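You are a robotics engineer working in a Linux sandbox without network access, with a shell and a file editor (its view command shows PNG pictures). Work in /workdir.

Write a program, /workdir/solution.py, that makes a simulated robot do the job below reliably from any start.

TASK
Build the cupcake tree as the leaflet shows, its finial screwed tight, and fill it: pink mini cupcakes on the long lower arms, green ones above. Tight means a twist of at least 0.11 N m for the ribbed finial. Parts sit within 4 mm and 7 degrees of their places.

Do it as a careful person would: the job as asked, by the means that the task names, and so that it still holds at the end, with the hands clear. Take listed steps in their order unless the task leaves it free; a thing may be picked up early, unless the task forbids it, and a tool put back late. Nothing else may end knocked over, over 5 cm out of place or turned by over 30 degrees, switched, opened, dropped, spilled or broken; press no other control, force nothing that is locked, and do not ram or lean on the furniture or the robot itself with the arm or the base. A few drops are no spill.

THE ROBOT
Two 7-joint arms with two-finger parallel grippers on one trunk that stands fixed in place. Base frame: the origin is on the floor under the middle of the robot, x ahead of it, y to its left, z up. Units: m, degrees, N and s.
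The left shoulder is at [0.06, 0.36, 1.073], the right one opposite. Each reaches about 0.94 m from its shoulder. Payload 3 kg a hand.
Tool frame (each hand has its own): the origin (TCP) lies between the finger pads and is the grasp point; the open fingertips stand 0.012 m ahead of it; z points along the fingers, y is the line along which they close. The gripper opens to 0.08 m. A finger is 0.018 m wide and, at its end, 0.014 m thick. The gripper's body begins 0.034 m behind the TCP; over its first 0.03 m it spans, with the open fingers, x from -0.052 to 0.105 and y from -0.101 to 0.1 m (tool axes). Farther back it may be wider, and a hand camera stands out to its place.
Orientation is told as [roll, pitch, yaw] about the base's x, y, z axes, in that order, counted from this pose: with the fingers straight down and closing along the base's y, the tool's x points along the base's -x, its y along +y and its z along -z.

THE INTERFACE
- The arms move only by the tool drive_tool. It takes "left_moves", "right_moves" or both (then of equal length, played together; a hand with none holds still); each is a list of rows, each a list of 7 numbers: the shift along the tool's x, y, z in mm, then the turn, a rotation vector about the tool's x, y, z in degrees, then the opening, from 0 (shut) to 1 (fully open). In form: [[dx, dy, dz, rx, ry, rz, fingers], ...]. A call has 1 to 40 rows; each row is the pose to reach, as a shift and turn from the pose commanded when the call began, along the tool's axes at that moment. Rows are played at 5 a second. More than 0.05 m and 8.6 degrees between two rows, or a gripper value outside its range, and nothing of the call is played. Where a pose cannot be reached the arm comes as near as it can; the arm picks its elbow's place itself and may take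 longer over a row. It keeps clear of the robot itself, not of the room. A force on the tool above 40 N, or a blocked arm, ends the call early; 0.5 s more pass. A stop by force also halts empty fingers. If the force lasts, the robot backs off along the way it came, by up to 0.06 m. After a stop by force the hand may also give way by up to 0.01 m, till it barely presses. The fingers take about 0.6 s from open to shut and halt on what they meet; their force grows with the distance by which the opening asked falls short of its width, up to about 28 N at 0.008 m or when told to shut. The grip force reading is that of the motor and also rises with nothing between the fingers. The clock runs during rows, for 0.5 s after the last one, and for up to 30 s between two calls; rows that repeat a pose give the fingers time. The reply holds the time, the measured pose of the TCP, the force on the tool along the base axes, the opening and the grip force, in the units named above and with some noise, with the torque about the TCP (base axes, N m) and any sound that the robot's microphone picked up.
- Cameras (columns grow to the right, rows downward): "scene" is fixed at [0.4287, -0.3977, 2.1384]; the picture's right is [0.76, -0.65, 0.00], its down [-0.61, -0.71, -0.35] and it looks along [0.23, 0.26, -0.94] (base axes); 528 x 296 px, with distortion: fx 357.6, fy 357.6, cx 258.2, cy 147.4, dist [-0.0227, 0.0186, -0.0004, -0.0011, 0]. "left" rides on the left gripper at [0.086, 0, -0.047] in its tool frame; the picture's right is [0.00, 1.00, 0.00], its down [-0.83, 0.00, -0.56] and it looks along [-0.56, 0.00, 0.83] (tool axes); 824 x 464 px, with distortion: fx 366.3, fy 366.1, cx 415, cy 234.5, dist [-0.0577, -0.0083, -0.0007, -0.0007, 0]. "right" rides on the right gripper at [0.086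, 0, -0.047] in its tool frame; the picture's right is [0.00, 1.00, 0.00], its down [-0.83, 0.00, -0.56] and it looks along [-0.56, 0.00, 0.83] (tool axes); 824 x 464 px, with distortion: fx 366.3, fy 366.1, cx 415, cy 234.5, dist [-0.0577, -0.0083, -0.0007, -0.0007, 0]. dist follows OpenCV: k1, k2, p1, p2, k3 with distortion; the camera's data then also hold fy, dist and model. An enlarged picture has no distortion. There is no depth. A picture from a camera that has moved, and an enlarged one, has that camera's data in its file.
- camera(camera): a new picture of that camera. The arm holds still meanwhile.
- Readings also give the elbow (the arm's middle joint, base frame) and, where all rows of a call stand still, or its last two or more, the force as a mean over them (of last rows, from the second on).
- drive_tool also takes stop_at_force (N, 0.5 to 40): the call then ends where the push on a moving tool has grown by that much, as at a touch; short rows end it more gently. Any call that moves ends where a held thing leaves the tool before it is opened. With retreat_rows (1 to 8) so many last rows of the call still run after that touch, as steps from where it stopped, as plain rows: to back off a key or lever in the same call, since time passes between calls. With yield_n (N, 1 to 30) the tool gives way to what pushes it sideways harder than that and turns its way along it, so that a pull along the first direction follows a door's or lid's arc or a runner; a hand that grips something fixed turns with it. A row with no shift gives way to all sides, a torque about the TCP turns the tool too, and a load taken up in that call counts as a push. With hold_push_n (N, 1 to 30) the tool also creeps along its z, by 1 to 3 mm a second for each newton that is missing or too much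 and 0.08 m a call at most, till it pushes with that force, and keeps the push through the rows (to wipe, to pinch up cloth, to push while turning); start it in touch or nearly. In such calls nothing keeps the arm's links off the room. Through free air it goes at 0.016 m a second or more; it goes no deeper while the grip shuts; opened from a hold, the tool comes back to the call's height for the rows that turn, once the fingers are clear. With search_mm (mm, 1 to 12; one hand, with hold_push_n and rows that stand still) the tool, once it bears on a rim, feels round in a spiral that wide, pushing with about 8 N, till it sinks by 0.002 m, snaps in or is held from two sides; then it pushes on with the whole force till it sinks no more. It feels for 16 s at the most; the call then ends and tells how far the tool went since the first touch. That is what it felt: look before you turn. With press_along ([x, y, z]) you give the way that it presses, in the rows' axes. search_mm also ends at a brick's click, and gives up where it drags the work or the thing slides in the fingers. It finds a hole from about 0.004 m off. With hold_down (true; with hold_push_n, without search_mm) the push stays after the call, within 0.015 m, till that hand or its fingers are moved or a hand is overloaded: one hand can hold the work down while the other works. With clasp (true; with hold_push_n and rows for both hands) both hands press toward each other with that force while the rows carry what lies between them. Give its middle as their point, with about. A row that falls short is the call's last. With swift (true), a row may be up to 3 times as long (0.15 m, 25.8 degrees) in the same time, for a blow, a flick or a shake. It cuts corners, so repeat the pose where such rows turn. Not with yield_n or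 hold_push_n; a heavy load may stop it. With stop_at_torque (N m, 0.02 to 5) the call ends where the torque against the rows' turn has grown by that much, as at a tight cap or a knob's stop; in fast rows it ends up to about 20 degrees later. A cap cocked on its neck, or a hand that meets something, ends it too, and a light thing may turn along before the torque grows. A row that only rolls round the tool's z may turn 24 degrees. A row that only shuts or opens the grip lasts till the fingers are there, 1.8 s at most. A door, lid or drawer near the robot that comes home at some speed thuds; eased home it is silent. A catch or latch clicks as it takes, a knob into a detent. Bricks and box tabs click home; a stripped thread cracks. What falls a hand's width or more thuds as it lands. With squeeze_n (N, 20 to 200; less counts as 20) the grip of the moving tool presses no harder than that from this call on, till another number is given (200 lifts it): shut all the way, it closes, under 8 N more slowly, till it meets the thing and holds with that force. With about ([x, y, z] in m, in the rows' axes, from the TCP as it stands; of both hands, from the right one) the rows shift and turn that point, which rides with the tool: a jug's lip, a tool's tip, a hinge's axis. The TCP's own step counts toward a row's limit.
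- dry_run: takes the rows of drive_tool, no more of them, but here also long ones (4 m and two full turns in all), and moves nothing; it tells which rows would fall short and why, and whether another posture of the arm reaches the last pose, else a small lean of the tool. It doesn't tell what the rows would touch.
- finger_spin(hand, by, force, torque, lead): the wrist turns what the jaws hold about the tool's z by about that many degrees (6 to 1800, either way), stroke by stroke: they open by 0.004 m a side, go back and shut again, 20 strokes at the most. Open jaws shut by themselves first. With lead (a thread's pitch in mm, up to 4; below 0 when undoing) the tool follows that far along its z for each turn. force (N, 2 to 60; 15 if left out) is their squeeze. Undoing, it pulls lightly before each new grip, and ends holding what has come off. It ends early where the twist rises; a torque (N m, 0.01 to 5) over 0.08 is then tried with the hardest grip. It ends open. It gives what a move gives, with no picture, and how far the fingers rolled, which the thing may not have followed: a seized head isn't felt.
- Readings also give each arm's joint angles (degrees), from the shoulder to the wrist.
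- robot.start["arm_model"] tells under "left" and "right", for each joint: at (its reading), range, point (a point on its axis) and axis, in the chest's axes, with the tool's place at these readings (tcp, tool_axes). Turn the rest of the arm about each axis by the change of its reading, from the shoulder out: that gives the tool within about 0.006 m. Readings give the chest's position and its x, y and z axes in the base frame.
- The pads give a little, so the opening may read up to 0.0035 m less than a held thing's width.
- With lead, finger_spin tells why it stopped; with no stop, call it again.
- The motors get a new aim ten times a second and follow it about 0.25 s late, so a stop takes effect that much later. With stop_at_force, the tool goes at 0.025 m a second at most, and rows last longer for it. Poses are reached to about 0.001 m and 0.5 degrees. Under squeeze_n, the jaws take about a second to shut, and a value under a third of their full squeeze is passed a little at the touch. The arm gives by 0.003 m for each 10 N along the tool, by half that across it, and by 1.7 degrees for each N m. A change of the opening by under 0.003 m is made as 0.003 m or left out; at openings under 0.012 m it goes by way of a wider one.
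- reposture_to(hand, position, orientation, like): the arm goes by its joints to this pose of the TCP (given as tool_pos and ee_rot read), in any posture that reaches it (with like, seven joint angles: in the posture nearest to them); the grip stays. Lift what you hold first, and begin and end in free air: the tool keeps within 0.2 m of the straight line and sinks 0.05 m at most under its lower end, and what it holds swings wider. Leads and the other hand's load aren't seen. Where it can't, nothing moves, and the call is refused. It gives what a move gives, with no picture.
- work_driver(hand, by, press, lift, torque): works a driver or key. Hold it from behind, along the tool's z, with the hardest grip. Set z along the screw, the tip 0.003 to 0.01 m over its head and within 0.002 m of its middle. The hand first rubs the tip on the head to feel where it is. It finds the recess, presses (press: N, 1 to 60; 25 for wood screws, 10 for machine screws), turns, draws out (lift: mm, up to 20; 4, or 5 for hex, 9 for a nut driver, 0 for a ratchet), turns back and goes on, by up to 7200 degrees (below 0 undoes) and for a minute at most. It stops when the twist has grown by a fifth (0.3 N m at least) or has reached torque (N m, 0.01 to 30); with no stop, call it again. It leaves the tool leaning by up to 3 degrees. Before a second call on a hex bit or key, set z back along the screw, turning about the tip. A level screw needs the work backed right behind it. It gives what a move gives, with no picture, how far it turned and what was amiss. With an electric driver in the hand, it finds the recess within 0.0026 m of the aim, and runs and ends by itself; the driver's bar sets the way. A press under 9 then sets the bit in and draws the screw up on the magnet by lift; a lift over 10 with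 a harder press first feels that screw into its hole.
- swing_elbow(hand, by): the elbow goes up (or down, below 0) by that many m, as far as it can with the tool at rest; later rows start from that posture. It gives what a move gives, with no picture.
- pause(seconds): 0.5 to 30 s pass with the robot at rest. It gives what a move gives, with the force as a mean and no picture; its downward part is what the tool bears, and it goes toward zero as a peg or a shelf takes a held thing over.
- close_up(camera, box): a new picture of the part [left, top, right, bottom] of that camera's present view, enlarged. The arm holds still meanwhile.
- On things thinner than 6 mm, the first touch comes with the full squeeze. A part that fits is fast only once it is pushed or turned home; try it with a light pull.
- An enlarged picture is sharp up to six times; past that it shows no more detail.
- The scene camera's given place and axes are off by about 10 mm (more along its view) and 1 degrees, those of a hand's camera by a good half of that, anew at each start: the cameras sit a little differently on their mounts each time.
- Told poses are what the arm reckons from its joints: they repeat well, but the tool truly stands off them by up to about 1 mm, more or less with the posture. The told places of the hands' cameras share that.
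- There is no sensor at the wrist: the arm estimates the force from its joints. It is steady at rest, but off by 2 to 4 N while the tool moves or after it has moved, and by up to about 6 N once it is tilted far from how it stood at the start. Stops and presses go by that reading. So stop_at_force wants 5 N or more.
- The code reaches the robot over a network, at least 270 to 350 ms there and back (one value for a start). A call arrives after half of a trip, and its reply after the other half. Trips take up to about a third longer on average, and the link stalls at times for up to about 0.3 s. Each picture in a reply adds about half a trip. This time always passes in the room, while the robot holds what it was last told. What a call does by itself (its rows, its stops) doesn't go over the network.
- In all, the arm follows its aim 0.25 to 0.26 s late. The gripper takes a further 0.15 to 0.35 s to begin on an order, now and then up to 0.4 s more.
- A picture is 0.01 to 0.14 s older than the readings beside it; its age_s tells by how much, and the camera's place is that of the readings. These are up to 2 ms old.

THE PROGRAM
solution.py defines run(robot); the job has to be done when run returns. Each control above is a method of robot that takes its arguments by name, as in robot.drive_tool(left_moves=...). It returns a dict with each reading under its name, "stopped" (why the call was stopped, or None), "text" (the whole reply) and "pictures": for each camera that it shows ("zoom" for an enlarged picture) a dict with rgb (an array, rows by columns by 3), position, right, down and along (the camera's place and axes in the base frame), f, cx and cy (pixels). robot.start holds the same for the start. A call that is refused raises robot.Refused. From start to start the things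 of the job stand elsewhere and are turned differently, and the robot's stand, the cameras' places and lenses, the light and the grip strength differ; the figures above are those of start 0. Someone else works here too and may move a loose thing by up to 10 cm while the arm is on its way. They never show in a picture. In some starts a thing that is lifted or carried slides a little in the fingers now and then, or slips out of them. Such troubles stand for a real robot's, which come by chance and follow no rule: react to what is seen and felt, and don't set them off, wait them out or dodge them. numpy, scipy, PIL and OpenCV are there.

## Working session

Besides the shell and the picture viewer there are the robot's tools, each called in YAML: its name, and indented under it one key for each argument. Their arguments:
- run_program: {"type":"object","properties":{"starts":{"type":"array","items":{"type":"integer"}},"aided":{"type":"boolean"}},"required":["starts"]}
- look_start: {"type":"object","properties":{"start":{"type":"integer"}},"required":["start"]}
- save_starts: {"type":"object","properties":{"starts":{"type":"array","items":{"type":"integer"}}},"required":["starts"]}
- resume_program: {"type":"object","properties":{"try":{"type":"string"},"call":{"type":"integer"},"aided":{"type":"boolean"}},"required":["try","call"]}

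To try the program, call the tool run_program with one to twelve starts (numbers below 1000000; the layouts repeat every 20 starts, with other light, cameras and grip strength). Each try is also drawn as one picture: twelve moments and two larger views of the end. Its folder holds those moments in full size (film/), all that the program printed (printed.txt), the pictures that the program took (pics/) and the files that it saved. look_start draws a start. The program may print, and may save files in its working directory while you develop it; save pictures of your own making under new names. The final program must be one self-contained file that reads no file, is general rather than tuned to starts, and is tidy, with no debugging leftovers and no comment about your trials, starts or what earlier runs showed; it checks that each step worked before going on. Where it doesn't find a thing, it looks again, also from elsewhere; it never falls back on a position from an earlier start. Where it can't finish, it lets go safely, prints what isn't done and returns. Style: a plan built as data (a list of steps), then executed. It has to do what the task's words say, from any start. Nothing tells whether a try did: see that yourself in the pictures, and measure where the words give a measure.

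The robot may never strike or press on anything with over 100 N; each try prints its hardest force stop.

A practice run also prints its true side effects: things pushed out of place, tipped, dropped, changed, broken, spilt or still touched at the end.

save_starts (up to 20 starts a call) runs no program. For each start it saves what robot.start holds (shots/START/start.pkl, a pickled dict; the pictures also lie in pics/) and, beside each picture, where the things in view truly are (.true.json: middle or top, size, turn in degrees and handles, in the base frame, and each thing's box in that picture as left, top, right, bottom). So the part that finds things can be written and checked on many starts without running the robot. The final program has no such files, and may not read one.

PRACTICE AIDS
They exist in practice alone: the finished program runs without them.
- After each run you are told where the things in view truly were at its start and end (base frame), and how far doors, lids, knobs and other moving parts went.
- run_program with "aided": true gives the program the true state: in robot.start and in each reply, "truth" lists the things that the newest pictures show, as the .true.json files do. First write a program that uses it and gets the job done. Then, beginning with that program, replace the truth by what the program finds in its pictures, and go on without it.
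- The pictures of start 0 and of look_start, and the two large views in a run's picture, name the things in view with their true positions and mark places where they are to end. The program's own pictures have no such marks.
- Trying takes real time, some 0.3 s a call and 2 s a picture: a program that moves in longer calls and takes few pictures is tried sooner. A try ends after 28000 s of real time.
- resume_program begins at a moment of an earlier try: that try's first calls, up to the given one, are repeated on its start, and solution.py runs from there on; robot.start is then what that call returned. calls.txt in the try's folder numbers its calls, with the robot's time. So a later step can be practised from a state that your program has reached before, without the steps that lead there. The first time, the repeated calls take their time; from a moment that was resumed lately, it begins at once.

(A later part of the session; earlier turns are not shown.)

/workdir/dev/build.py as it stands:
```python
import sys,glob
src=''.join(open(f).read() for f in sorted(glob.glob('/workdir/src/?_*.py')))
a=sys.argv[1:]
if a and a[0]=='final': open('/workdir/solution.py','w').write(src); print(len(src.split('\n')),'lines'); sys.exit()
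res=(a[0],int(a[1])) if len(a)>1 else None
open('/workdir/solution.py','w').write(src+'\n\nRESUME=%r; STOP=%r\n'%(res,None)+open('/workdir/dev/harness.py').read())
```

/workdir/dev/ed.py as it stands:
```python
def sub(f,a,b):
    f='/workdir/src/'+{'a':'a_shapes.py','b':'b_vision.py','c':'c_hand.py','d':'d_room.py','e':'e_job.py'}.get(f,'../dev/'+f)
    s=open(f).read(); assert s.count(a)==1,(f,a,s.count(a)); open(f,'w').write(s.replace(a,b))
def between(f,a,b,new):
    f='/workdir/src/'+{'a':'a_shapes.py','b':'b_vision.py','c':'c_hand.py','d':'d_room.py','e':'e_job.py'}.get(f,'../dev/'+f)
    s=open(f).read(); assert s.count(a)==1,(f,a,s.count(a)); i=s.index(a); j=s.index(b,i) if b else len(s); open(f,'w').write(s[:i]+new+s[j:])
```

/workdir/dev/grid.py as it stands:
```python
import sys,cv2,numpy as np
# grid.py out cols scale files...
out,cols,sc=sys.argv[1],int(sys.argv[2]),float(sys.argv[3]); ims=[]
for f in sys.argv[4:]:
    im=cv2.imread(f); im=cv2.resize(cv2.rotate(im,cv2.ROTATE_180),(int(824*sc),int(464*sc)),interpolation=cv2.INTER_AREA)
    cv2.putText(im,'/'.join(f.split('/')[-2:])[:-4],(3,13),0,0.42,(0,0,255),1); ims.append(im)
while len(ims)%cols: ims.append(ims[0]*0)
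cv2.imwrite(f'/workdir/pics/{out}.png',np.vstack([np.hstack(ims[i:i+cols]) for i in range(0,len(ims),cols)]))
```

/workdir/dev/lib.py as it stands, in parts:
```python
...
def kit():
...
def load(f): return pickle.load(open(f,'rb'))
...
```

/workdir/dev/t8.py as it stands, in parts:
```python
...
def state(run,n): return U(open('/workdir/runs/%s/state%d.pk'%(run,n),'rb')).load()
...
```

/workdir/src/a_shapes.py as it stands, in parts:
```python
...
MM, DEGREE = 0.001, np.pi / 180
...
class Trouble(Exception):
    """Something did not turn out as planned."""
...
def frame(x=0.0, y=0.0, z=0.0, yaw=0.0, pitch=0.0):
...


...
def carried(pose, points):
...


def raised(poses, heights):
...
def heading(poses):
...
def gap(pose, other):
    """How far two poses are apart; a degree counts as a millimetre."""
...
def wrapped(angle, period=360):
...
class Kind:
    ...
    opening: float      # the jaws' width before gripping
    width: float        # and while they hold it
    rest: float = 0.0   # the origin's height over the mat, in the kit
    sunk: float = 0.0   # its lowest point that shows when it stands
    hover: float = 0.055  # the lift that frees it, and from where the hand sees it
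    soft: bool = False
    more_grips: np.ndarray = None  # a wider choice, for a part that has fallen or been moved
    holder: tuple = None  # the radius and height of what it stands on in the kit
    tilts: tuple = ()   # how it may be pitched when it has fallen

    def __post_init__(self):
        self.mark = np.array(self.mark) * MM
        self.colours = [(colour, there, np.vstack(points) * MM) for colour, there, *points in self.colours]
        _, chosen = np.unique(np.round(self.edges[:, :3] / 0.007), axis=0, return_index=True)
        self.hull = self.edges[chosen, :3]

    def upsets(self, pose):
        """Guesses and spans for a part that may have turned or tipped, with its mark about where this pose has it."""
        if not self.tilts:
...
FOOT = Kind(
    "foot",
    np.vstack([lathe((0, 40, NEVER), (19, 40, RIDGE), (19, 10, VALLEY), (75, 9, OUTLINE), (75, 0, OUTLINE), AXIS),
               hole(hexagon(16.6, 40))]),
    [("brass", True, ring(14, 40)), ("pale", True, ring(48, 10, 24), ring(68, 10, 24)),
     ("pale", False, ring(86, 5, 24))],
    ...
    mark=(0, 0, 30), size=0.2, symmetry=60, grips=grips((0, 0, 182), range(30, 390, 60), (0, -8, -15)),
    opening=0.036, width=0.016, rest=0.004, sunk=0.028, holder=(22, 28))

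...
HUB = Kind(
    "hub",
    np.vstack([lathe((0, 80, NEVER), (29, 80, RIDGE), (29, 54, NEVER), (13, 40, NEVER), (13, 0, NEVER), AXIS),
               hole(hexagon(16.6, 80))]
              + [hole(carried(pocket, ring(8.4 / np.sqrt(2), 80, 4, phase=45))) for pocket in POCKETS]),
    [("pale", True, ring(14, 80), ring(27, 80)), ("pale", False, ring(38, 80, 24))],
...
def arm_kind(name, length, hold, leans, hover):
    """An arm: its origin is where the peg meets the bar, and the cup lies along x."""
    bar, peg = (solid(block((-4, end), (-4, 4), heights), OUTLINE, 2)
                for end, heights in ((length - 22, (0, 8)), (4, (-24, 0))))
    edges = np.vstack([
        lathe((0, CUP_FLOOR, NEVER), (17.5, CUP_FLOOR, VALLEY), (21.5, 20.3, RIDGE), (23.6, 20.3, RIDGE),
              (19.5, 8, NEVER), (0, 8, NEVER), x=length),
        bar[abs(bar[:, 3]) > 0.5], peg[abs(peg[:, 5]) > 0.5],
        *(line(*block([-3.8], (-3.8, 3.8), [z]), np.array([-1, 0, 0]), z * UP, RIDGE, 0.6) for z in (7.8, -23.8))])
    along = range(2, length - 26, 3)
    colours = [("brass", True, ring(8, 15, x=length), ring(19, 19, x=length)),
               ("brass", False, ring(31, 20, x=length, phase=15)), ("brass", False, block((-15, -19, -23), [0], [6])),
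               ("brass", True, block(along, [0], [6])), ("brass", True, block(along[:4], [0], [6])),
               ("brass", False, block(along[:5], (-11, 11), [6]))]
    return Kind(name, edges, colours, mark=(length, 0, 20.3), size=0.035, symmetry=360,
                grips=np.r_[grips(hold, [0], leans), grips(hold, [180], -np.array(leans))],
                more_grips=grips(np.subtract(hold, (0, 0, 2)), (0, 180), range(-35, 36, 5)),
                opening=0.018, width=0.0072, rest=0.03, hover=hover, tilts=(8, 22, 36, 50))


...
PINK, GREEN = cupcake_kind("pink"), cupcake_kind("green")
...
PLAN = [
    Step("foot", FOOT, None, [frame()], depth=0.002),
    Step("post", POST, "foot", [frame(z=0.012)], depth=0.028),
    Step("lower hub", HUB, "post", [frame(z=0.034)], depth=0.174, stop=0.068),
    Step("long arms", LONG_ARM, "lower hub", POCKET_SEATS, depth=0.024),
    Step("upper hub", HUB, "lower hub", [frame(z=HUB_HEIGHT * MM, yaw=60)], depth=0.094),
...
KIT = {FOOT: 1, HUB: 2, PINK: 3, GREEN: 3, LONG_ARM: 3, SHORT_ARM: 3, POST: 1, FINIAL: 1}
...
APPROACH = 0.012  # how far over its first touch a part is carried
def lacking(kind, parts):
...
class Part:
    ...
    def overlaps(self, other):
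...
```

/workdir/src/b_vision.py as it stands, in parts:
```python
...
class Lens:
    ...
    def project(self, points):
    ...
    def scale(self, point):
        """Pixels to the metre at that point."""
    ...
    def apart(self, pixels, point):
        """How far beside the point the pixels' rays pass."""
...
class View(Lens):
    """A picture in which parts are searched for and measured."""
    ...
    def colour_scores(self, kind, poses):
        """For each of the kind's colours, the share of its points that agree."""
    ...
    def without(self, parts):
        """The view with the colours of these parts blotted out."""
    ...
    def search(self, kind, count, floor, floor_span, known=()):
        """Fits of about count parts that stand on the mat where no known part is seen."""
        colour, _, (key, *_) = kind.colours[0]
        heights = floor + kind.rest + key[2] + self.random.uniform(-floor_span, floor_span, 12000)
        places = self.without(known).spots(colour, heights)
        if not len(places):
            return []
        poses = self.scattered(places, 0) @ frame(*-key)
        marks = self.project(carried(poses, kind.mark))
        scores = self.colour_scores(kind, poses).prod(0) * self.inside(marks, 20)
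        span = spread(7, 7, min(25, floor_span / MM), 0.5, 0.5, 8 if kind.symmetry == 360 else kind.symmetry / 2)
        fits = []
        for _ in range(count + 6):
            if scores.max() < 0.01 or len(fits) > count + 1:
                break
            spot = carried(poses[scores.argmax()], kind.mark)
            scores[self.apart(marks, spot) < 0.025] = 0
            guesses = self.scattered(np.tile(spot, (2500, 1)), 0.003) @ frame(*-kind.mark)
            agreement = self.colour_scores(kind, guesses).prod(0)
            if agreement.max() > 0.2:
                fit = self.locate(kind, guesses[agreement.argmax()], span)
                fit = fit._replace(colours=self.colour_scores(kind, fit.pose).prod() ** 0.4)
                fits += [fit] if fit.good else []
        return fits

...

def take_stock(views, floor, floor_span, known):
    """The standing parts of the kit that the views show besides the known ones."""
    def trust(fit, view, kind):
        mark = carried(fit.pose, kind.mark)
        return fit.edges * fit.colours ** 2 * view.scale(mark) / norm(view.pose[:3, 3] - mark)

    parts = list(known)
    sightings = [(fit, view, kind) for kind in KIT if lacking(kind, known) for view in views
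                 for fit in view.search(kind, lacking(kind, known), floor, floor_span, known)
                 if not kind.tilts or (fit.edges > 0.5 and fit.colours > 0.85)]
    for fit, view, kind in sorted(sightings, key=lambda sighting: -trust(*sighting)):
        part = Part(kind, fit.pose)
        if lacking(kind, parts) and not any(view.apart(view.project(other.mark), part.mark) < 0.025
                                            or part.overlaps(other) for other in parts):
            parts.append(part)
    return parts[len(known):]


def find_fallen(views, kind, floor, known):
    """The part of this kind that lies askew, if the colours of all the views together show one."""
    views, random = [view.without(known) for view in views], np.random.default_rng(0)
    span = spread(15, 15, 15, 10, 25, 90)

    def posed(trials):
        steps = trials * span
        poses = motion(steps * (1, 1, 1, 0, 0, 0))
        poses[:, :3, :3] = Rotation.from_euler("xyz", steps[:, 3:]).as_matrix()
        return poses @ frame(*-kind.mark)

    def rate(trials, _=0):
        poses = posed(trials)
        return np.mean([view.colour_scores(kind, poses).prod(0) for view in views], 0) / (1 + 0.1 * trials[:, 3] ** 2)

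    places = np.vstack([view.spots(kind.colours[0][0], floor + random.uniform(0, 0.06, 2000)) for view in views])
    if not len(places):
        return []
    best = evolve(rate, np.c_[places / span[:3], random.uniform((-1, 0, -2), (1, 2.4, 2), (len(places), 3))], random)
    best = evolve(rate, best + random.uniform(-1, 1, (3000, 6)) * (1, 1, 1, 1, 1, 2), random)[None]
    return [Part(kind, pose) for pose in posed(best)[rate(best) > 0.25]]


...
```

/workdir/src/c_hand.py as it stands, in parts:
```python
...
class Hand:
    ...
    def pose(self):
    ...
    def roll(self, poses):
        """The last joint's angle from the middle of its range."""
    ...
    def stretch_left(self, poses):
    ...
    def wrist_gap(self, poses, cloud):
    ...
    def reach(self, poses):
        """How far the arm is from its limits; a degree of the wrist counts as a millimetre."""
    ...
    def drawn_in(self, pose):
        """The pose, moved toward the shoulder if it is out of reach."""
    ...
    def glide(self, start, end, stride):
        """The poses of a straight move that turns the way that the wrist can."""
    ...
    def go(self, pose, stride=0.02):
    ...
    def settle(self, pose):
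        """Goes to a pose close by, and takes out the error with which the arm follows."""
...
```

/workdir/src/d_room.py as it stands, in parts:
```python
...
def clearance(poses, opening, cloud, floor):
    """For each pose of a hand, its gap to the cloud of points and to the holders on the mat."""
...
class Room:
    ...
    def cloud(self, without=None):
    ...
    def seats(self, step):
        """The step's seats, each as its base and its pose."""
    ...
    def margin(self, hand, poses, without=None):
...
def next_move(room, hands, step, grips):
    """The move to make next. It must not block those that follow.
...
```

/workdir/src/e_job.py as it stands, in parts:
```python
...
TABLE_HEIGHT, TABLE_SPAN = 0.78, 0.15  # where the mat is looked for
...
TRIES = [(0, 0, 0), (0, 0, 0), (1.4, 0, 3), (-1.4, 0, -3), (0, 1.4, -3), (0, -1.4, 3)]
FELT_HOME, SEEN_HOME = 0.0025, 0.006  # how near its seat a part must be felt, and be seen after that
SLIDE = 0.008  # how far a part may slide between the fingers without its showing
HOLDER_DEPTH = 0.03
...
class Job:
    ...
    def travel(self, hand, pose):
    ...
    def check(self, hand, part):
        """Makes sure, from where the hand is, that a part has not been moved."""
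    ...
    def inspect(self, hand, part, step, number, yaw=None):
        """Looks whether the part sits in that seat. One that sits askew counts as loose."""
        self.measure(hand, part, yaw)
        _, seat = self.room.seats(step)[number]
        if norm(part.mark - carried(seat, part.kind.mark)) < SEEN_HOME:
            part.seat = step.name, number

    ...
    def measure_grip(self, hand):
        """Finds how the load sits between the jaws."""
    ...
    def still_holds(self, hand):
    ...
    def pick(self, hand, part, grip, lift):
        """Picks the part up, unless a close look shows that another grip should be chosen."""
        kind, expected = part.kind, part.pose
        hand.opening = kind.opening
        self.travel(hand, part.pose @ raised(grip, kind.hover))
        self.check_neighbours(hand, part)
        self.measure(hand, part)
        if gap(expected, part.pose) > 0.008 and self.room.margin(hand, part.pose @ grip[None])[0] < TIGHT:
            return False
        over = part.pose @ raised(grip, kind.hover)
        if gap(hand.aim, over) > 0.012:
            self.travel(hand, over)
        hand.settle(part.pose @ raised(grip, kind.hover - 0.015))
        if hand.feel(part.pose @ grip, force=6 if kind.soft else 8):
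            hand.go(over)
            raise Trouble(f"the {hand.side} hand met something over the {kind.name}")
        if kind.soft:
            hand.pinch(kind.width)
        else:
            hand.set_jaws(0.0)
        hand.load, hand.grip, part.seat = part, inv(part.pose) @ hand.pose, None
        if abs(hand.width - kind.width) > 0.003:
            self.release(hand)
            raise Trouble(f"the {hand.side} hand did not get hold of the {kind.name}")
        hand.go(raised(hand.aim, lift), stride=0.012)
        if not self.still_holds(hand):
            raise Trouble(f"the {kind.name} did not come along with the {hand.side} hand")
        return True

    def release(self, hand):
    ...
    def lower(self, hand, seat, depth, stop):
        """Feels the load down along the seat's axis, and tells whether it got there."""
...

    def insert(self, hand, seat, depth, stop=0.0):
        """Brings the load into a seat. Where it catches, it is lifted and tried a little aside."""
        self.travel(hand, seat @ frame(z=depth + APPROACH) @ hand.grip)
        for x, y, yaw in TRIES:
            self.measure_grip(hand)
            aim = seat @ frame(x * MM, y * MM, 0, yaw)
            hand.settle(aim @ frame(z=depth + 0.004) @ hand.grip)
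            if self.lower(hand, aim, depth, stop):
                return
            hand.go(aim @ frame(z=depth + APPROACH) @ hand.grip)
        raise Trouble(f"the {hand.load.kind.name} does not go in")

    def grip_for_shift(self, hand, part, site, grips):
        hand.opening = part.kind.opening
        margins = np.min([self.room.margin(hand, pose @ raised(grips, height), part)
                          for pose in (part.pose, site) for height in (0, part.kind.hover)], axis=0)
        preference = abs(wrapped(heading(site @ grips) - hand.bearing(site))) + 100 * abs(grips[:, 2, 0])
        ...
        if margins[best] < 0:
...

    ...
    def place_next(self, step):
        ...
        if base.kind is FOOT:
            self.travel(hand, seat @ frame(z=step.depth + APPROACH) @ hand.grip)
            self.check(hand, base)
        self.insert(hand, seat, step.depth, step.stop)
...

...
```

```bash
cd /workdir/dev; cat t8.py; ls ../runs/023_start17/pics | tail -4; cat > t16.py <<'E'
from t8 import *
E
```

```text
from lib import *
class R: start=load('../shots/0/start.pkl')
class U(pickle.Unpickler):
    def persistent_load(s,p): return {k.name:k for k in KIT}[p[1]] if p[0]=='kind' else R if p[0]=='robot' else globals()[p[1]]
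def state(run,n): return U(open('/workdir/runs/%s/state%d.pk'%(run,n),'rb')).load()
if __name__=='__main__':
  for run,n in(('020_start19',107),('020_start19',149),('020_start13',104)):
    j=state(run,n); step=PLAN[3]; m=next_move(j.room,j.hands,step); h=m.hand; seat=j.room.seats(step)[m.seat][1]
    print(m.margin,h.side,m.part.pose[:3,3],seat[:3,3],heading(seat))
    h.load=m.part; h.grip=m.grip; h.aim=raised(m.part.pose@m.grip,.055); h.opening=0
    end=seat@frame(z=.036)@m.grip; cloud=j.room.cloud(h.load)
    print(h.roll(h.aim),h.roll(end),h.stretch_left(end),h.wrist_gap(end[None],cloud),clearance(end[None],0,cloud,.75))
    for H in(0,.03,.09):
      c=[h.aim,*(h.drawn_in(raised(p,end[2,3]+H-p[2,3])) for p in(h.aim,end)),end]
      P=np.array([p for l in zip(c,c[1:]) for p in h.glide(*l,.015)])
      print(H,h.reach(P).min(),h.wrist_gap(P,cloud).min(),clearance(P,0,cloud,.75).min(),cKDTree(cloud).query(carried(P@inv(h.grip),h.load.kind.hull))[0].min(1)[-12:]*1000)
385_zoom.json
385_zoom.png
387_right.json
387_right.png
```

```bash
cd /workdir/dev; cat > t16.py <<'E'
from t8 import *
j=state('023_start17',249); step=PLAN[6]; m=next_move(j.room,j.hands,step,step.kind.grips); h=m.hand; seat=j.room.seats(step)[m.seat][1]
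print(m.margin,h.side,m.part.pose[:3,3],seat[:3,3],heading(seat),heading(seat@m.grip))
m.part.pose=m.part.pose@m.turn
h.load=m.part; h.grip=m.grip; h.aim=raised(m.part.pose@m.grip,.055); h.opening=0
end=seat@frame(z=.026)@m.grip; cloud=j.room.cloud(h.load)
print(h.roll(h.aim),h.roll(end),h.stretch_left(end),h.wrist_gap(end[None],cloud),clearance(end[None],0,cloud,.75))
for H in(0,.03,.09):
  c=[h.aim,*(h.drawn_in(raised(p,end[2,3]+H-p[2,3])) for p in(h.aim,end)),end]
  P=np.array([p for l in zip(c,c[1:]) for p in h.glide(*l,.015)])
  print(H,h.reach(P).min(),h.wrist_gap(P,cloud).min(),clearance(P,0,cloud,.75).min(),cKDTree(cloud).query(carried(P@inv(h.grip),h.load.kind.hull))[0].min(1)[-12:]*1000)
for p in j.room.parts: print(p.kind.name,p.pose[:3,3]*1000,Rotation.from_matrix(p.pose[:3,:3]).as_euler('ZYX',True),p.seat)
E
python3 t16.py; cd ..; python3 dev/grid.py a 1 1 runs/023_start17/pics/387_right.png
```

```text
0.01376956272166741 right [ 0.8  -0.31  0.75] [ 0.75 -0.06  0.96] 139.54211660061435 49.542087242840715
27.191842231253105 18.894482467451923 0.037880224649999183 [0.19] [0.02]
0 0.03788022464999907 0.06626972296100686 0.015391062945127487 [52.47 38.45 24.76 12.6   6.24  6.7   6.07  6.43 12.21  4.14  2.08  2.08]
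0.03 0.030976202844701928 0.06629241232050859 0.015391062945127487 [43.49 37.87 36.18 36.06 35.87 35.92 28.9  20.25 16.73 11.34  4.65  2.08]
0.09 0.013534239236011603 0.06632267409164078 0.015391062945127487 [89.57 82.43 77.1  74.28 73.4  60.72 48.13 35.74 23.85 13.8   6.25  2.08]
hub [751.66 -59.49 795.17] [79.61 -0.27 -0.04] ('lower hub', 0)
hub [751.52 -60.15 875.66] [139.54  -0.05   0.03] ('upper hub', 0)
foot [750.36 -60.49 749.79] [80.02  0.23  0.76] ('foot', 0)
short arm [772.48 -52.96 990.55] [19.69 36.65 -0.24] ('short arms', 2)
long arm [732.17 -68.77 876.2 ] [-160.1     1.1    -0.39] ('long arms', 1)
long arm [756.6  -39.53 875.67] [79.74  0.82 -0.08] ('long arms', 0)
long arm [768.05 -75.07 875.67] [-40.35   1.51  -0.37] ('long arms', 2)
post [751.66 -60.92 761.9 ] [80.04  0.02 -0.09] ('post', 0)
pink cupcake [ 653.57 -272.34  749.38] [-75.94   0.     0.01] None
pink cupcake [ 653.04 -421.94  749.85] [-125.82   -0.03    0.04] None
green cupcake [ 728.09 -347.2   749.75] [16.52 -0.02 -0.01] None
finial [ 797.89 -310.47  749.62] [111.65   0.01   0.01] None
pink cupcake [ 654.17 -348.5   750.83] [-64.2   -0.1    0.01] None
green cupcake [ 727.34 -422.3   750.61] [39.75  0.01 -0.05] None
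short arm [735.69 -47.   955.95] [139.04   0.5   -0.19] ('short arms', 0)
short arm [748.16 -81.03 955.97] [-100.16    0.81    0.04] ('short arms', 1)
green cupcake [ 730.71 -273.62  749.93] [106.36   0.04  -0.08] None
```

View /workdir/runs/023_start17/pics/387_right.png

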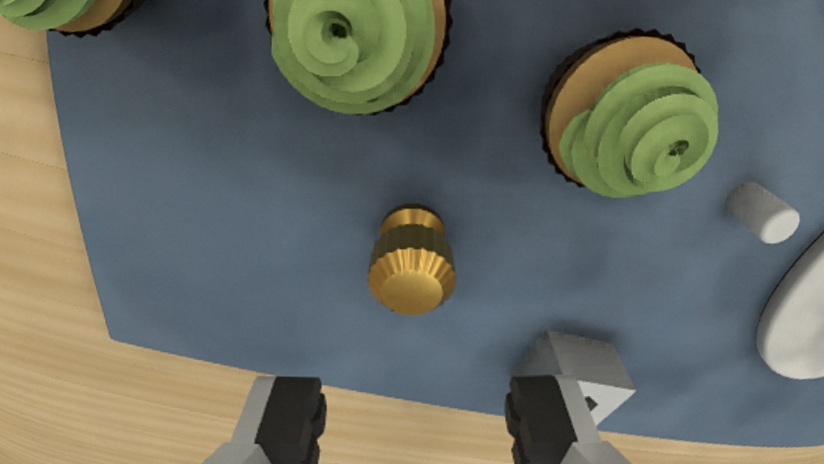

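```bash
cd /workdir/dev; cat >> lib.py <<'E'
def picture(f):
    import json
    p=json.load(open(f[:-4]+'.json')); p['rgb']=cv2.imread(f)[...,::-1].copy(); return p
E
cat > t16.py <<'E'
from t8 import *
j=state('023_start17',340); h=j.hands[1]
v=View(picture('../runs/023_start17/pics/387_right.png'),h.fix,h.white)
print(v.masks['pink'].sum(),v.without(j.room.parts).masks['pink'].sum(),v.without(j.room.parts).masks['green'].sum())
for k in(PINK,GREEN):
  for f in v.search(k,1,j.room.floor,MM,j.room.parts): print(k.name,f.pose[:3,3],f.edges,f.colours,v.colour_scores(k,f.pose),v.project(carried(f.pose,k.mark)))
E
python3 t16.py
```

```text
21 18 3255
pink cupcake [ 0.73 -0.35  0.75] 0.3823432922363281 0.5453566577092389 [0.27 0.81] [366.02   8.96]
pink cupcake [ 0.73 -0.38  0.75] 0.3514398126041188 0.582285572652757 [0.32 0.81] [192.36  -5.45]
green cupcake [ 0.73 -0.27  0.75] 0.8148458480834961 1.0 [1. 1.] [624.91 119.95]
green cupcake [ 0.73 -0.35  0.75] 0.7027027027027027 0.9073049048451703 [0.94 0.84] [348.67  28.32]
green cupcake [ 0.73 -0.27  0.75] 0.8304617193680776 1.0 [1. 1.] [624.98 120.07]
```

```bash
cd /workdir/dev; cat > t17.py <<'E'
from t8 import *
import re,collections
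K=kit(); S=collections.defaultdict(list)
for run in sorted(glob.glob('../runs/020_start*')):
    n=min(int(re.findall(r'state(\d+)',f)[0]) for f in glob.glob(run+'/state*.pk')); j=state(run.split('/')[-1],n)
    V=[]
    for h in j.hands:
        f=sorted(glob.glob(run+'/pics/*_%s.png'%h.side)); f=[x for x in f if 20<int(x.split('/')[-1][:3])<=n+12][:1]
        V+=[View(picture(x),h.fix,h.white) for x in f]
    best={}
    for k in KIT:
        for v in V:
            for f in v.search(k,KIT[k],j.room.floor,MM):
                m=carried(f.pose,k.mark); P=[p for p in K if p.kind is k and norm(p.mark-m)<.01]
                if P: best[id(P[0])]=max(best.get(id(P[0]),(0,)),(min(f.edges/.45,f.colours/.85),f.edges,f.colours,k.name))
                else: S['false '+k.name].append((round(f.edges,2),round(f.colours,2)))
    print(run,len(V),len(best),[(b[3],round(b[1],2),round(b[2],2)) for b in sorted(best.values())[:3]])
for k,v in S.items(): print(k,len(v),[(float(a),float(b)) for a,b in v if a>.45 and b>.85])
E
python3 t17.py 2>&1 | sed 's/np.float64//g' | cut -c1-250
```

```text
../runs/020_start11 2 17 [('post', (0.75), (0.74)), ('green cupcake', (0.47), (1.0)), ('hub', (1.0), (0.93))]
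../runs/020_start13 2 17 [('post', (0.84), (0.83)), ('hub', (0.99), (0.95)), ('finial', (0.72), (0.97))]
../runs/020_start15 2 17 [('post', (0.8), (0.67)), ('hub', (0.99), (0.93)), ('finial', (0.62), (0.97))]
../runs/020_start16 2 17 [('post', (0.87), (0.67)), ('hub', (1.0), (0.93)), ('finial', (0.64), (0.97))]
../runs/020_start17 2 17 [('post', (0.79), (0.74)), ('green cupcake', (0.48), (1.0)), ('hub', (1.0), (0.91))]
../runs/020_start18 2 17 [('post', (0.84), (0.67)), ('hub', (0.98), (0.93)), ('long arm', (0.62), (0.97))]
../runs/020_start19 2 17 [('green cupcake', (0.36), (1.0)), ('post', (0.86), (0.71)), ('hub', (1.0), (0.93))]
../runs/020_start20 2 17 [('post', (0.85), (0.69)), ('hub', (0.99), (0.93)), ('finial', (0.71), (0.97))]
../runs/020_start21 2 17 [('post', (0.83), (0.67)), ('hub', (0.99), (0.91)), ('finial', (0.79), (0.93))]
../runs/020_start22 2 17 [('post', (0.83), (0.8)), ('hub', (1.0), (0.93)), ('finial', (0.67), (0.97))]
false foot 6 []
false long arm 37 []
false short arm 21 [(0.56, 0.97), (0.61, 0.97), (0.55, 0.97), (0.62, 0.97), (0.47, 0.97), (0.6, 0.97)]
false hub 6 []
false post 1 []
false finial 22 []
false green cupcake 1 []
false pink cupcake 1 []
```

```bash
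cd /workdir/dev; cat > /tmp/e1.py <<'E'
import sys; sys.path.insert(0,'/workdir/dev')
from ed import *
between('b','def take_stock(','def find_fallen','''def take_stock(views, floor, floor_span, known):
    """The standing parts of the kit that the views show besides the known ones."""
    def trust(fit, view):
        mark = carried(fit.pose, kind.mark)
        return fit.edges * fit.colours ** 2 * view.scale(mark) / norm(view.pose[:3, 3] - mark)

    parts = list(known)
    for kind in KIT:
        sightings = [(fit, view) for view in views if lacking(kind, parts)
                     for fit in view.search(kind, lacking(kind, parts), floor, floor_span, parts)]
        for fit, view in sorted(sightings, key=lambda sighting: -trust(*sighting)):
            part = Part(kind, fit.pose)
            if lacking(kind, parts) and not any(view.apart(view.project(other.mark), part.mark) < 0.025
                                                or part.overlaps(other) for other in parts):
                parts.append(part)
    return parts[len(known):]


''')
sub('b','''                fit = fit._replace(colours=self.colour_scores(kind, fit.pose).prod() ** 0.4)
                fits += [fit] if fit.good else []
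''','''                fit = fit._replace(colours=self.colour_scores(kind, fit.pose).prod() ** 0.4)
                fits += [fit] if fit.edges > kind.certain[0] and fit.colours > kind.certain[1] else []
''')
sub('a','''    tilts: tuple = ()   # how it may be pitched when it has fallen
''','''    tilts: tuple = ()   # how it may be pitched when it has fallen
    certain: tuple = (0.35, 0.85)  # how well edges and colours must agree where it is searched for
''')
sub('a','holder=(22, 28))','holder=(22, 28), certain=(0.45, 0.5))')
sub('a','hover=hover, tilts=(8, 22, 36, 50))','hover=hover, tilts=(8, 22, 36, 50),\n                certain=(0.48, 0.85))')
sub('e','''        if not self.still_holds(hand):
            raise Trouble(f"the {kind.name} did not come along with the {hand.side} hand")
        return True
''','''        if not self.still_holds(hand):
            raise Trouble(f"the {kind.name} did not come along with the {hand.side} hand")
        return True
''')
sub('e','''        if norm(part.mark - carried(seat, part.kind.mark)) < SEEN_HOME:
''','''        if norm(part.mark - carried(seat, part.kind.mark)) < SEEN_HOME and norm((part.pose - seat)[:3, 2]) < SEEN_LEVEL:
''')
sub('e','''SLIDE = 0.008''','''SEEN_LEVEL = 7 * DEGREE
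SLIDE = 0.008''')
between('e','    def insert(self','    def grip_for_shift','''    def carry(self, hand, seat, depth, stop):
        """Brings the load over a seat, if the hand has room there as it now holds the load."""
        poses = seat @ raised(hand.grip, np.array([stop, depth + APPROACH]))
        if self.room.margin(hand, poses, hand.load).min() < -0.006:
            raise Trouble(f"the {hand.load.kind.name} has slid too far in the {hand.side} hand")
        if gap(hand.aim, poses[-1]) > 0.008:
            self.travel(hand, poses[-1])

    def insert(self, hand, seat, depth, stop=0.0):
        """Brings the load into a seat. Where it catches, it is lifted and tried a little aside."""
        self.measure_grip(hand)
        self.carry(hand, seat, depth, stop)
        for x, y, yaw in TRIES:
            self.measure_grip(hand)
            self.carry(hand, seat, depth, stop)
            aim = seat @ frame(x * MM, y * MM, 0, yaw)
            hand.settle(aim @ frame(z=depth + 0.004) @ hand.grip)
            if self.lower(hand, aim, depth, stop):
                return
            hand.go(aim @ frame(z=depth + APPROACH) @ hand.grip)
        raise Trouble(f"the {hand.load.kind.name} does not go in")

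''')
E
python3 /tmp/e1.py; cat > t17.py <<'E'
from t8 import *
import re,collections
K=kit()
for run in sorted(glob.glob('../runs/020_start*')):
    n=min(int(re.findall(r'state(\d+)',f)[0]) for f in glob.glob(run+'/state*.pk')); j=state(run.split('/')[-1],n)
    for cal in(0,1):
        V=[]; t0=time.time()
        for h in j.hands:
            f=sorted(glob.glob(run+'/pics/*_%s.png'%h.side)); f=[x for x in f if (20 if cal else 0)<int(x.split('/')[-1][:3])<=n+12][:1]
            V+=[View(picture(x),h.fix if cal else np.eye(4),h.white) for x in f]
        fl=j.room.floor if cal else np.median([f.pose[2,3] for v in V for f in v.search(HUB,2,TABLE_HEIGHT,TABLE_SPAN) if f.edges>.7])
        P=take_stock(V,fl,MM if cal else .01,[])
        err=[min(norm(q.mark-p.mark)+(abs(wrapped(heading(p.pose)-heading(q.pose)))*MM if p.kind.tilts else 0) for q in K if q.kind is p.kind) for p in P]
        print(run[8:],cal,len(P),'%.0fs floor %.4f worst %.1f %s'%(time.time()-t0,fl,max(err)*1000,P[np.argmax(err)].kind.name),[k.name for k in KIT if lacking(k,P)])
E
python3 t17.py 2>&1 | cut -c1-250
```

```text
020_start11 0 17 16s floor 0.7527 worst 20.1 long arm []
020_start11 1 17 13s floor 0.7505 worst 3.0 green cupcake []
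020_start13 0 17 16s floor 0.7473 worst 21.5 green cupcake []
020_start13 1 17 13s floor 0.7507 worst 3.4 green cupcake []
020_start15 0 17 16s floor 0.7533 worst 17.1 short arm []
020_start15 1 17 15s floor 0.7509 worst 2.8 green cupcake []
020_start16 0 17 19s floor 0.7368 worst 27.7 finial []
020_start16 1 17 14s floor 0.7515 worst 4.7 short arm []
020_start17 0 17 16s floor 0.7558 worst 24.0 pink cupcake []
020_start17 1 17 13s floor 0.7505 worst 3.3 green cupcake []
020_start18 0 17 19s floor 0.7570 worst 20.3 pink cupcake []
020_start18 1 17 16s floor 0.7500 worst 4.1 long arm []
020_start19 0 17 17s floor 0.7603 worst 25.7 green cupcake []
020_start19 1 17 14s floor 0.7499 worst 3.1 post []
020_start20 0 17 17s floor 0.7476 worst 17.0 pink cupcake []
020_start20 1 17 13s floor 0.7503 worst 4.5 green cupcake []
020_start21 0 17 16s floor 0.7500 worst 15.7 pink cupcake []
020_start21 1 17 15s floor 0.7512 worst 2.9 long arm []
020_start22 0 17 19s floor 0.7451 worst 21.4 finial []
020_start22 1 17 15s floor 0.7508 worst 4.2 green cupcake []
```

```bash
cd /workdir/dev; cat > /tmp/e1.py <<'E'
import sys; sys.path.insert(0,'/workdir/dev')
from ed import *
sub('e','''        self.measure_grip(hand)
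        self.carry(hand, seat, depth, stop)
        for x, y, yaw in TRIES:''','''        self.carry(hand, seat, depth, stop)
        for x, y, yaw in TRIES:''')
sub('e','''            raise Trouble(f"the {kind.name} did not come along with the {hand.side} hand")
''','''            raise Trouble(f"the {kind.name} did not come along with the {hand.side} hand")
        if kind is not FOOT:
            self.measure_grip(hand)
''')
sub('e','''            self.travel(hand, seat @ frame(z=step.depth + APPROACH) @ hand.grip)
            self.check(hand, base)''','''            self.carry(hand, seat, step.depth, step.stop)
            self.check(hand, base)''')
E
python3 /tmp/e1.py; cd ..; python3 dev/build.py
```

```text
(no output)
```

run_program:
  starts: [17,18,3,5,7,9]
  aided: true

```text
start 17: the program ran to its end; ended at 931 s after 393 calls; force stops 0; side effects: none; picture: runs/024_start17/film.png
truly, at the start (base frame, m): cupcake tree foot middle [0.795, -0.05, 0.77], turned -60.0 degrees; six-sided post middle [0.855, -0.21, 0.858], turned -90.0 degrees; arm hub middle [0.655, -0.19, 0.79], turned -90.0 degrees; long cup arm middle [0.71, 0.322, 0.778], turned 0.0 degrees; pink mini cupcake middle [0.655, -0.272, 0.774], turned -90.0 degrees; long cup arm middle [0.71, 0.214, 0.778], turned 0.0 degrees; pink mini cupcake middle [0.655, -0.347, 0.774], turned -90.0 degrees; long cup arm middle [0.71, 0.106, 0.778], turned 0.0 degrees; pink mini cupcake middle [0.655, -0.422, 0.774], turned -90.0 degrees; arm hub middle [0.743, -0.19, 0.79], turned -90.0 degrees; short cup arm middle [0.69, 0.268, 0.778], turned 0.0 degrees; green mini cupcake middle [0.73, -0.272, 0.774], turned -90.0 degrees; short cup arm middle [0.69, 0.16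, 0.778], turned 0.0 degrees; green mini cupcake middle [0.73, -0.347, 0.774], turned -90.0 degrees; short cup arm middle [0.69, 0.052, 0.778], turned 0.0 degrees; green mini cupcake middle [0.73, -0.422, 0.774], turned -90.0 degrees
truly, at the end (base frame, m): cupcake tree foot middle [0.751, -0.05, 0.77], turned -45.0 degrees; six-sided post middle [0.751, -0.05, 0.866], turned -106.0 degrees; arm hub middle [0.751, -0.05, 0.836], turned -47.0 degrees; long cup arm middle [0.677, -0.068, 0.873], turned -167.0 degrees; pink mini cupcake middle [0.828, -0.131, 0.91], turned -82.0 degrees; long cup arm middle [0.772, 0.023, 0.873], turned 73.0 degrees; pink mini cupcake middle [0.655, -0.347, 0.774], turned -90.0 degrees; long cup arm middle [0.803, -0.105, 0.873], turned -47.0 degrees; pink mini cupcake middle [0.642, -0.077, 0.911], turned -64.0 degrees; arm hub middle [0.751, -0.05, 0.916], turned -106.0 degrees; short cup arm middle [0.712, -0.01, 0.954], turned 134.0 degrees; green mini cupcake middle [0.73, -0.272, 0.774], turned -90.0 degrees; short cup arm middle [0.735, -0.104, 0.954], turned -106.0 degrees; green mini cupcake middle [0.73, -0.347, 0.774], turned -90.0 degrees; short cup arm middle [0.805, -0.037, 0.954], turned 13.0 degrees; green mini cupcake middle [0.73, -0.422, 0.774], turned -90.0 degrees
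Setback: the left hand did not get where it should: stopped in row 5 (left hand): the held thing left the tool; the commanded pose is now the measured one
Setback: the right hand did not get where it should: stopped in row 5 (right hand): the held thing left the tool; the commanded pose is now the measured one
Setback: the left hand did not get hold of the pink cupcake
Setback: a long arm is not where it should be
Setback: a long arm is not where it should be
Setback: a long arm is not where it should be
Setback: a long arm is not where it should be
Not done: pink cupcakes, green cupcakes
calls 393 time 930.8 cpu 102 wall 1785

start 18: the program ran to its end; ended at 966 s after 425 calls; force stops 0; side effects: none; picture: runs/024_start18/film.png
truly, at the start (base frame, m): cupcake tree foot middle [0.795, -0.05, 0.77], turned -60.0 degrees; six-sided post middle [0.855, -0.21, 0.858], turned -90.0 degrees; arm hub middle [0.655, -0.19, 0.79], turned -90.0 degrees; long cup arm middle [0.71, 0.322, 0.778], turned 0.0 degrees; pink mini cupcake middle [0.655, -0.272, 0.774], turned -90.0 degrees; long cup arm middle [0.71, 0.214, 0.778], turned 0.0 degrees; pink mini cupcake middle [0.655, -0.347, 0.774], turned -90.0 degrees; long cup arm middle [0.71, 0.106, 0.778], turned 0.0 degrees; pink mini cupcake middle [0.655, -0.422, 0.774], turned -90.0 degrees; arm hub middle [0.743, -0.19, 0.79], turned -90.0 degrees; short cup arm middle [0.69, 0.268, 0.778], turned 0.0 degrees; green mini cupcake middle [0.73, -0.272, 0.774], turned -90.0 degrees; short cup arm middle [0.69, 0.16, 0.778], turned 0.0 degrees; green mini cupcake middle [0.73, -0.347, 0.774], turned -90.0 degrees; short cup arm middle [0.69, 0.052, 0.778], turned 0.0 degrees; green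 mini cupcake middle [0.73, -0.422, 0.774], turned -90.0 degrees
truly, at the end (base frame, m): cupcake tree foot middle [0.752, -0.061, 0.77], turned -41.0 degrees; six-sided post middle [0.752, -0.061, 0.866], turned -43.0 degrees; arm hub middle [0.752, -0.061, 0.836], turned -42.0 degrees; long cup arm middle [0.768, 0.014, 0.873], turned 78.0 degrees; pink mini cupcake middle [0.835, -0.135, 0.91], turned -89.0 degrees; long cup arm middle [0.68, -0.084, 0.873], turned -162.0 degrees; pink mini cupcake middle [0.646, -0.095, 0.911], turned -69.0 degrees; long cup arm middle [0.808, -0.111, 0.873], turned -42.0 degrees; pink mini cupcake middle [0.775, 0.049, 0.911], turned -163.0 degrees; arm hub middle [0.752, -0.061, 0.916], turned -103.0 degrees; short cup arm middle [0.711, -0.022, 0.954], turned 137.0 degrees; green mini cupcake middle [0.82, -0.039, 0.992], turned -74.0 degrees; short cup arm middle [0.739, -0.115, 0.954], turned -103.0 degrees; green mini cupcake middle [0.701, -0.01, 0.992], turned -66.0 degrees; short cup arm middle [0.805, -0.044, 0.954], turned 17.0 degrees; green mini cupcake middle [0.736, -0.13, 0.991], turned -71.0 degrees
Setback: the post did not come along with the right hand
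calls 425 time 966.3 cpu 108 wall 1937

start 3: the program ran to its end; ended at 941 s after 415 calls; force stops 0; side effects: none; picture: runs/024_start3/film.png
truly, at the start (base frame, m): cupcake tree foot middle [0.795, -0.05, 0.77], turned -60.0 degrees; six-sided post middle [0.855, -0.21, 0.858], turned -90.0 degrees; arm hub middle [0.655, -0.19, 0.79], turned -90.0 degrees; long cup arm middle [0.71, 0.322, 0.778], turned 0.0 degrees; pink mini cupcake middle [0.655, -0.272, 0.774], turned -90.0 degrees; long cup arm middle [0.71, 0.214, 0.778], turned 0.0 degrees; pink mini cupcake middle [0.655, -0.347, 0.774], turned -90.0 degrees; long cup arm middle [0.71, 0.106, 0.778], turned 0.0 degrees; pink mini cupcake middle [0.655, -0.422, 0.774], turned -90.0 degrees; arm hub middle [0.743, -0.19, 0.79], turned -90.0 degrees; short cup arm middle [0.69, 0.268, 0.778], turned 0.0 degrees; green mini cupcake middle [0.73, -0.272, 0.774], turned -90.0 degrees; short cup arm middle [0.69, 0.16, 0.778], turned 0.0 degrees; green mini cupcake middle [0.73, -0.347, 0.774], turned -90.0 degrees; short cup arm middle [0.69, 0.052, 0.778], turned 0.0 degrees; green mini cupcake middle [0.73, -0.422, 0.774], turned -90.0 degrees
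truly, at the end (base frame, m): cupcake tree foot middle [0.751, -0.061, 0.77], turned -41.0 degrees; six-sided post middle [0.752, -0.061, 0.866], turned -102.0 degrees; arm hub middle [0.751, -0.061, 0.836], turned -42.0 degrees; long cup arm middle [0.768, 0.013, 0.873], turned 78.0 degrees; pink mini cupcake middle [0.834, -0.136, 0.91], turned -86.0 degrees; long cup arm middle [0.679, -0.084, 0.873], turned -162.0 degrees; pink mini cupcake middle [0.775, 0.047, 0.911], turned -167.0 degrees; long cup arm middle [0.807, -0.112, 0.873], turned -42.0 degrees; pink mini cupcake middle [0.644, -0.096, 0.911], turned -58.0 degrees; arm hub middle [0.751, -0.061, 0.916], turned -103.0 degrees; short cup arm middle [0.71, -0.023, 0.954], turned 137.0 degrees; green mini cupcake middle [0.698, -0.011, 0.991], turned -71.0 degrees; short cup arm middle [0.739, -0.116, 0.954], turned -103.0 degrees; green mini cupcake middle [0.736, -0.131, 0.991], turned -74.0 degrees; short cup arm middle [0.805, -0.044, 0.954], turned 17.0 degrees; green mini cupcake middle [0.819, -0.04, 0.992], turned -64.0 degrees
calls 415 time 940.6 cpu 99 wall 1843

start 5: the program ran to its end; ended at 526 s after 282 calls; force stops 0; side effects: none; picture: runs/024_start5/film.png
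truly, at the start (base frame, m): cupcake tree foot middle [0.795, -0.05, 0.77], turned -60.0 degrees; six-sided post middle [0.855, -0.21, 0.858], turned -90.0 degrees; arm hub middle [0.655, -0.19, 0.79], turned -90.0 degrees; long cup arm middle [0.71, 0.322, 0.778], turned 0.0 degrees; pink mini cupcake middle [0.655, -0.272, 0.774], turned -90.0 degrees; long cup arm middle [0.71, 0.214, 0.778], turned 0.0 degrees; pink mini cupcake middle [0.655, -0.347, 0.774], turned -90.0 degrees; long cup arm middle [0.71, 0.106, 0.778], turned 0.0 degrees; pink mini cupcake middle [0.655, -0.422, 0.774], turned -90.0 degrees; arm hub middle [0.743, -0.19, 0.79], turned -90.0 degrees; short cup arm middle [0.69, 0.268, 0.778], turned 0.0 degrees; green mini cupcake middle [0.73, -0.272, 0.774], turned -90.0 degrees; short cup arm middle [0.69, 0.16, 0.778], turned 0.0 degrees; green mini cupcake middle [0.73, -0.347, 0.774], turned -90.0 degrees; short cup arm middle [0.69, 0.052, 0.778], turned 0.0 degrees; green mini cupcake middle [0.73, -0.422, 0.774], turned -90.0 degrees
truly, at the end (base frame, m): cupcake tree foot middle [0.752, -0.049, 0.77], turned -44.0 degrees; six-sided post middle [0.752, -0.049, 0.866], turned -44.0 degrees; arm hub middle [0.752, -0.049, 0.836], turned -45.0 degrees; long cup arm middle [0.678, -0.069, 0.873], turned -165.0 degrees; pink mini cupcake middle [0.655, -0.272, 0.774], turned -90.0 degrees; long cup arm middle [0.771, 0.024, 0.873], turned 75.0 degrees; pink mini cupcake middle [0.655, -0.347, 0.774], turned -90.0 degrees; long cup arm middle [0.806, -0.103, 0.873], turned -45.0 degrees; pink mini cupcake middle [0.655, -0.422, 0.774], turned -90.0 degrees; arm hub middle [0.752, -0.049, 0.916], turned -104.0 degrees; short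 cup arm middle [0.69, 0.268, 0.778], turned 0.0 degrees; green mini cupcake middle [0.73, -0.272, 0.774], turned -90.0 degrees; short cup arm middle [0.69, 0.16, 0.778], turned 0.0 degrees; green mini cupcake middle [0.73, -0.347, 0.774], turned -90.0 degrees; short cup arm middle [0.984, 0.001, 0.763], turned -88.0 degrees; green mini cupcake middle [0.73, -0.422, 0.774], turned -90.0 degrees
Setback: the short arm does not sit in the right hand as it should
Setback: no hand has room to place a short arm
Setback: no hand has room to place a short arm
Setback: no hand has room to place a short arm
Setback: no hand has room to place a short arm
Not done: short arms, finial, pink cupcakes, green cupcakes
calls 282 time 525.6 cpu 91 wall 887

start 7: the program ran to its end; ended at 943 s after 402 calls; force stops 0; side effects: none; picture: runs/024_start7/film.png
truly, at the start (base frame, m): cupcake tree foot middle [0.795, -0.05, 0.77], turned -60.0 degrees; six-sided post middle [0.855, -0.21, 0.858], turned -90.0 degrees; arm hub middle [0.655, -0.19, 0.79], turned -90.0 degrees; long cup arm middle [0.71, 0.322, 0.778], turned 0.0 degrees; pink mini cupcake middle [0.655, -0.272, 0.774], turned -90.0 degrees; long cup arm middle [0.71, 0.214, 0.778], turned 0.0 degrees; pink mini cupcake middle [0.655, -0.347, 0.774], turned -90.0 degrees; long cup arm middle [0.71, 0.106, 0.778], turned 0.0 degrees; pink mini cupcake middle [0.655, -0.422, 0.774], turned -90.0 degrees; arm hub middle [0.743, -0.19, 0.79], turned -90.0 degrees; short cup arm middle [0.69, 0.268, 0.778], turned 0.0 degrees; green mini cupcake middle [0.73, -0.272, 0.774], turned -90.0 degrees; short cup arm middle [0.69, 0.16, 0.778], turned 0.0 degrees; green mini cupcake middle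 [0.73, -0.347, 0.774], turned -90.0 degrees; short cup arm middle [0.69, 0.052, 0.778], turned 0.0 degrees; green mini cupcake middle [0.73, -0.422, 0.774], turned -90.0 degrees
truly, at the end (base frame, m): cupcake tree foot middle [0.75, -0.05, 0.77], turned -44.0 degrees; six-sided post middle [0.751, -0.05, 0.866], turned -45.0 degrees; arm hub middle [0.751, -0.05, 0.836], turned -47.0 degrees; long cup arm middle [0.773, 0.023, 0.873], turned 73.0 degrees; pink mini cupcake middle [0.827, -0.131, 0.91], turned -80.0 degrees; long cup arm middle [0.677, -0.067, 0.873], turned -167.0 degrees; pink mini cupcake middle [0.642, -0.075, 0.911], turned -65.0 degrees; long cup arm middle [0.802, -0.105, 0.873], turned -47.0 degrees; pink mini cupcake middle [0.784, 0.057, 0.911], turned -157.0 degrees; arm hub middle [0.751, -0.05, 0.916], turned -107.0 degrees; short cup arm middle [0.712, -0.009, 0.954], turned 133.0 degrees; green mini cupcake middle [0.731, -0.119, 0.991], turned -78.0 degrees; short cup arm middle [0.735, -0.103, 0.954], turned -107.0 degrees; green mini cupcake middle [0.701, 0.004, 0.991], turned -58.0 degrees; short cup arm middle [0.805, -0.037, 0.954], turned 13.0 degrees; green mini cupcake middle [0.82, -0.032, 0.991], turned -58.0 degrees
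calls 402 time 943.2 cpu 96 wall 1894

start 9: the program ran to its end; ended at 939 s after 412 calls; force stops 0; side effects: none; picture: runs/024_start9/film.png
truly, at the start (base frame, m): cupcake tree foot middle [0.795, -0.05, 0.77], turned -60.0 degrees; six-sided post middle [0.855, -0.21, 0.858], turned -90.0 degrees; arm hub middle [0.655, -0.19, 0.79], turned -90.0 degrees; long cup arm middle [0.71, 0.322, 0.778], turned 0.0 degrees; pink mini cupcake middle [0.655, -0.272, 0.774], turned -90.0 degrees; long cup arm middle [0.71, 0.214, 0.778], turned 0.0 degrees; pink mini cupcake middle [0.655, -0.347, 0.774], turned -90.0 degrees; long cup arm middle [0.71, 0.106, 0.778], turned 0.0 degrees; pink mini cupcake middle [0.655, -0.422, 0.774], turned -90.0 degrees; arm hub middle [0.743, -0.19, 0.79], turned -90.0 degrees; short cup arm middle [0.69, 0.268, 0.778], turned 0.0 degrees; green mini cupcake middle [0.73, -0.272, 0.774], turned -90.0 degrees; short cup arm middle [0.69, 0.16, 0.778], turned 0.0 degrees; green mini cupcake middle [0.73, -0.347, 0.774], turned -90.0 degrees; short cup arm middle [0.69, 0.052, 0.778], turned 0.0 degrees; green mini cupcake middle [0.73, -0.422, 0.774], turned -90.0 degrees
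truly, at the end (base frame, m): cupcake tree foot middle [0.751, -0.061, 0.77], turned -40.0 degrees; six-sided post middle [0.75, -0.061, 0.866], turned -102.0 degrees; arm hub middle [0.75, -0.061, 0.836], turned -41.0 degrees; long cup arm middle [0.765, 0.013, 0.873], turned 79.0 degrees; pink mini cupcake middle [0.834, -0.134, 0.91], turned -82.0 degrees; long cup arm middle [0.678, -0.086, 0.873], turned -161.0 degrees; pink mini cupcake middle [0.645, -0.098, 0.911], turned -65.0 degrees; long cup arm middle [0.807, -0.111, 0.873], turned -41.0 degrees; pink mini cupcake middle [0.772, 0.047, 0.911], turned -166.0 degrees; arm hub middle [0.75, -0.061, 0.916], turned -102.0 degrees; short cup arm middle [0.708, -0.024, 0.954], turned 138.0 degrees; green mini cupcake middle [0.819, -0.038, 0.991], turned -74.0 degrees; short cup arm middle [0.739, -0.116, 0.954], turned -102.0 degrees; green mini cupcake middle [0.736, -0.132, 0.991], turned -78.0 degrees; short cup arm middle [0.803, -0.044, 0.954], turned 18.0 degrees; green mini cupcake middle [0.697, -0.012, 0.991], turned -61.0 degrees
calls 412 time 939.0 cpu 99 wall 1881
```

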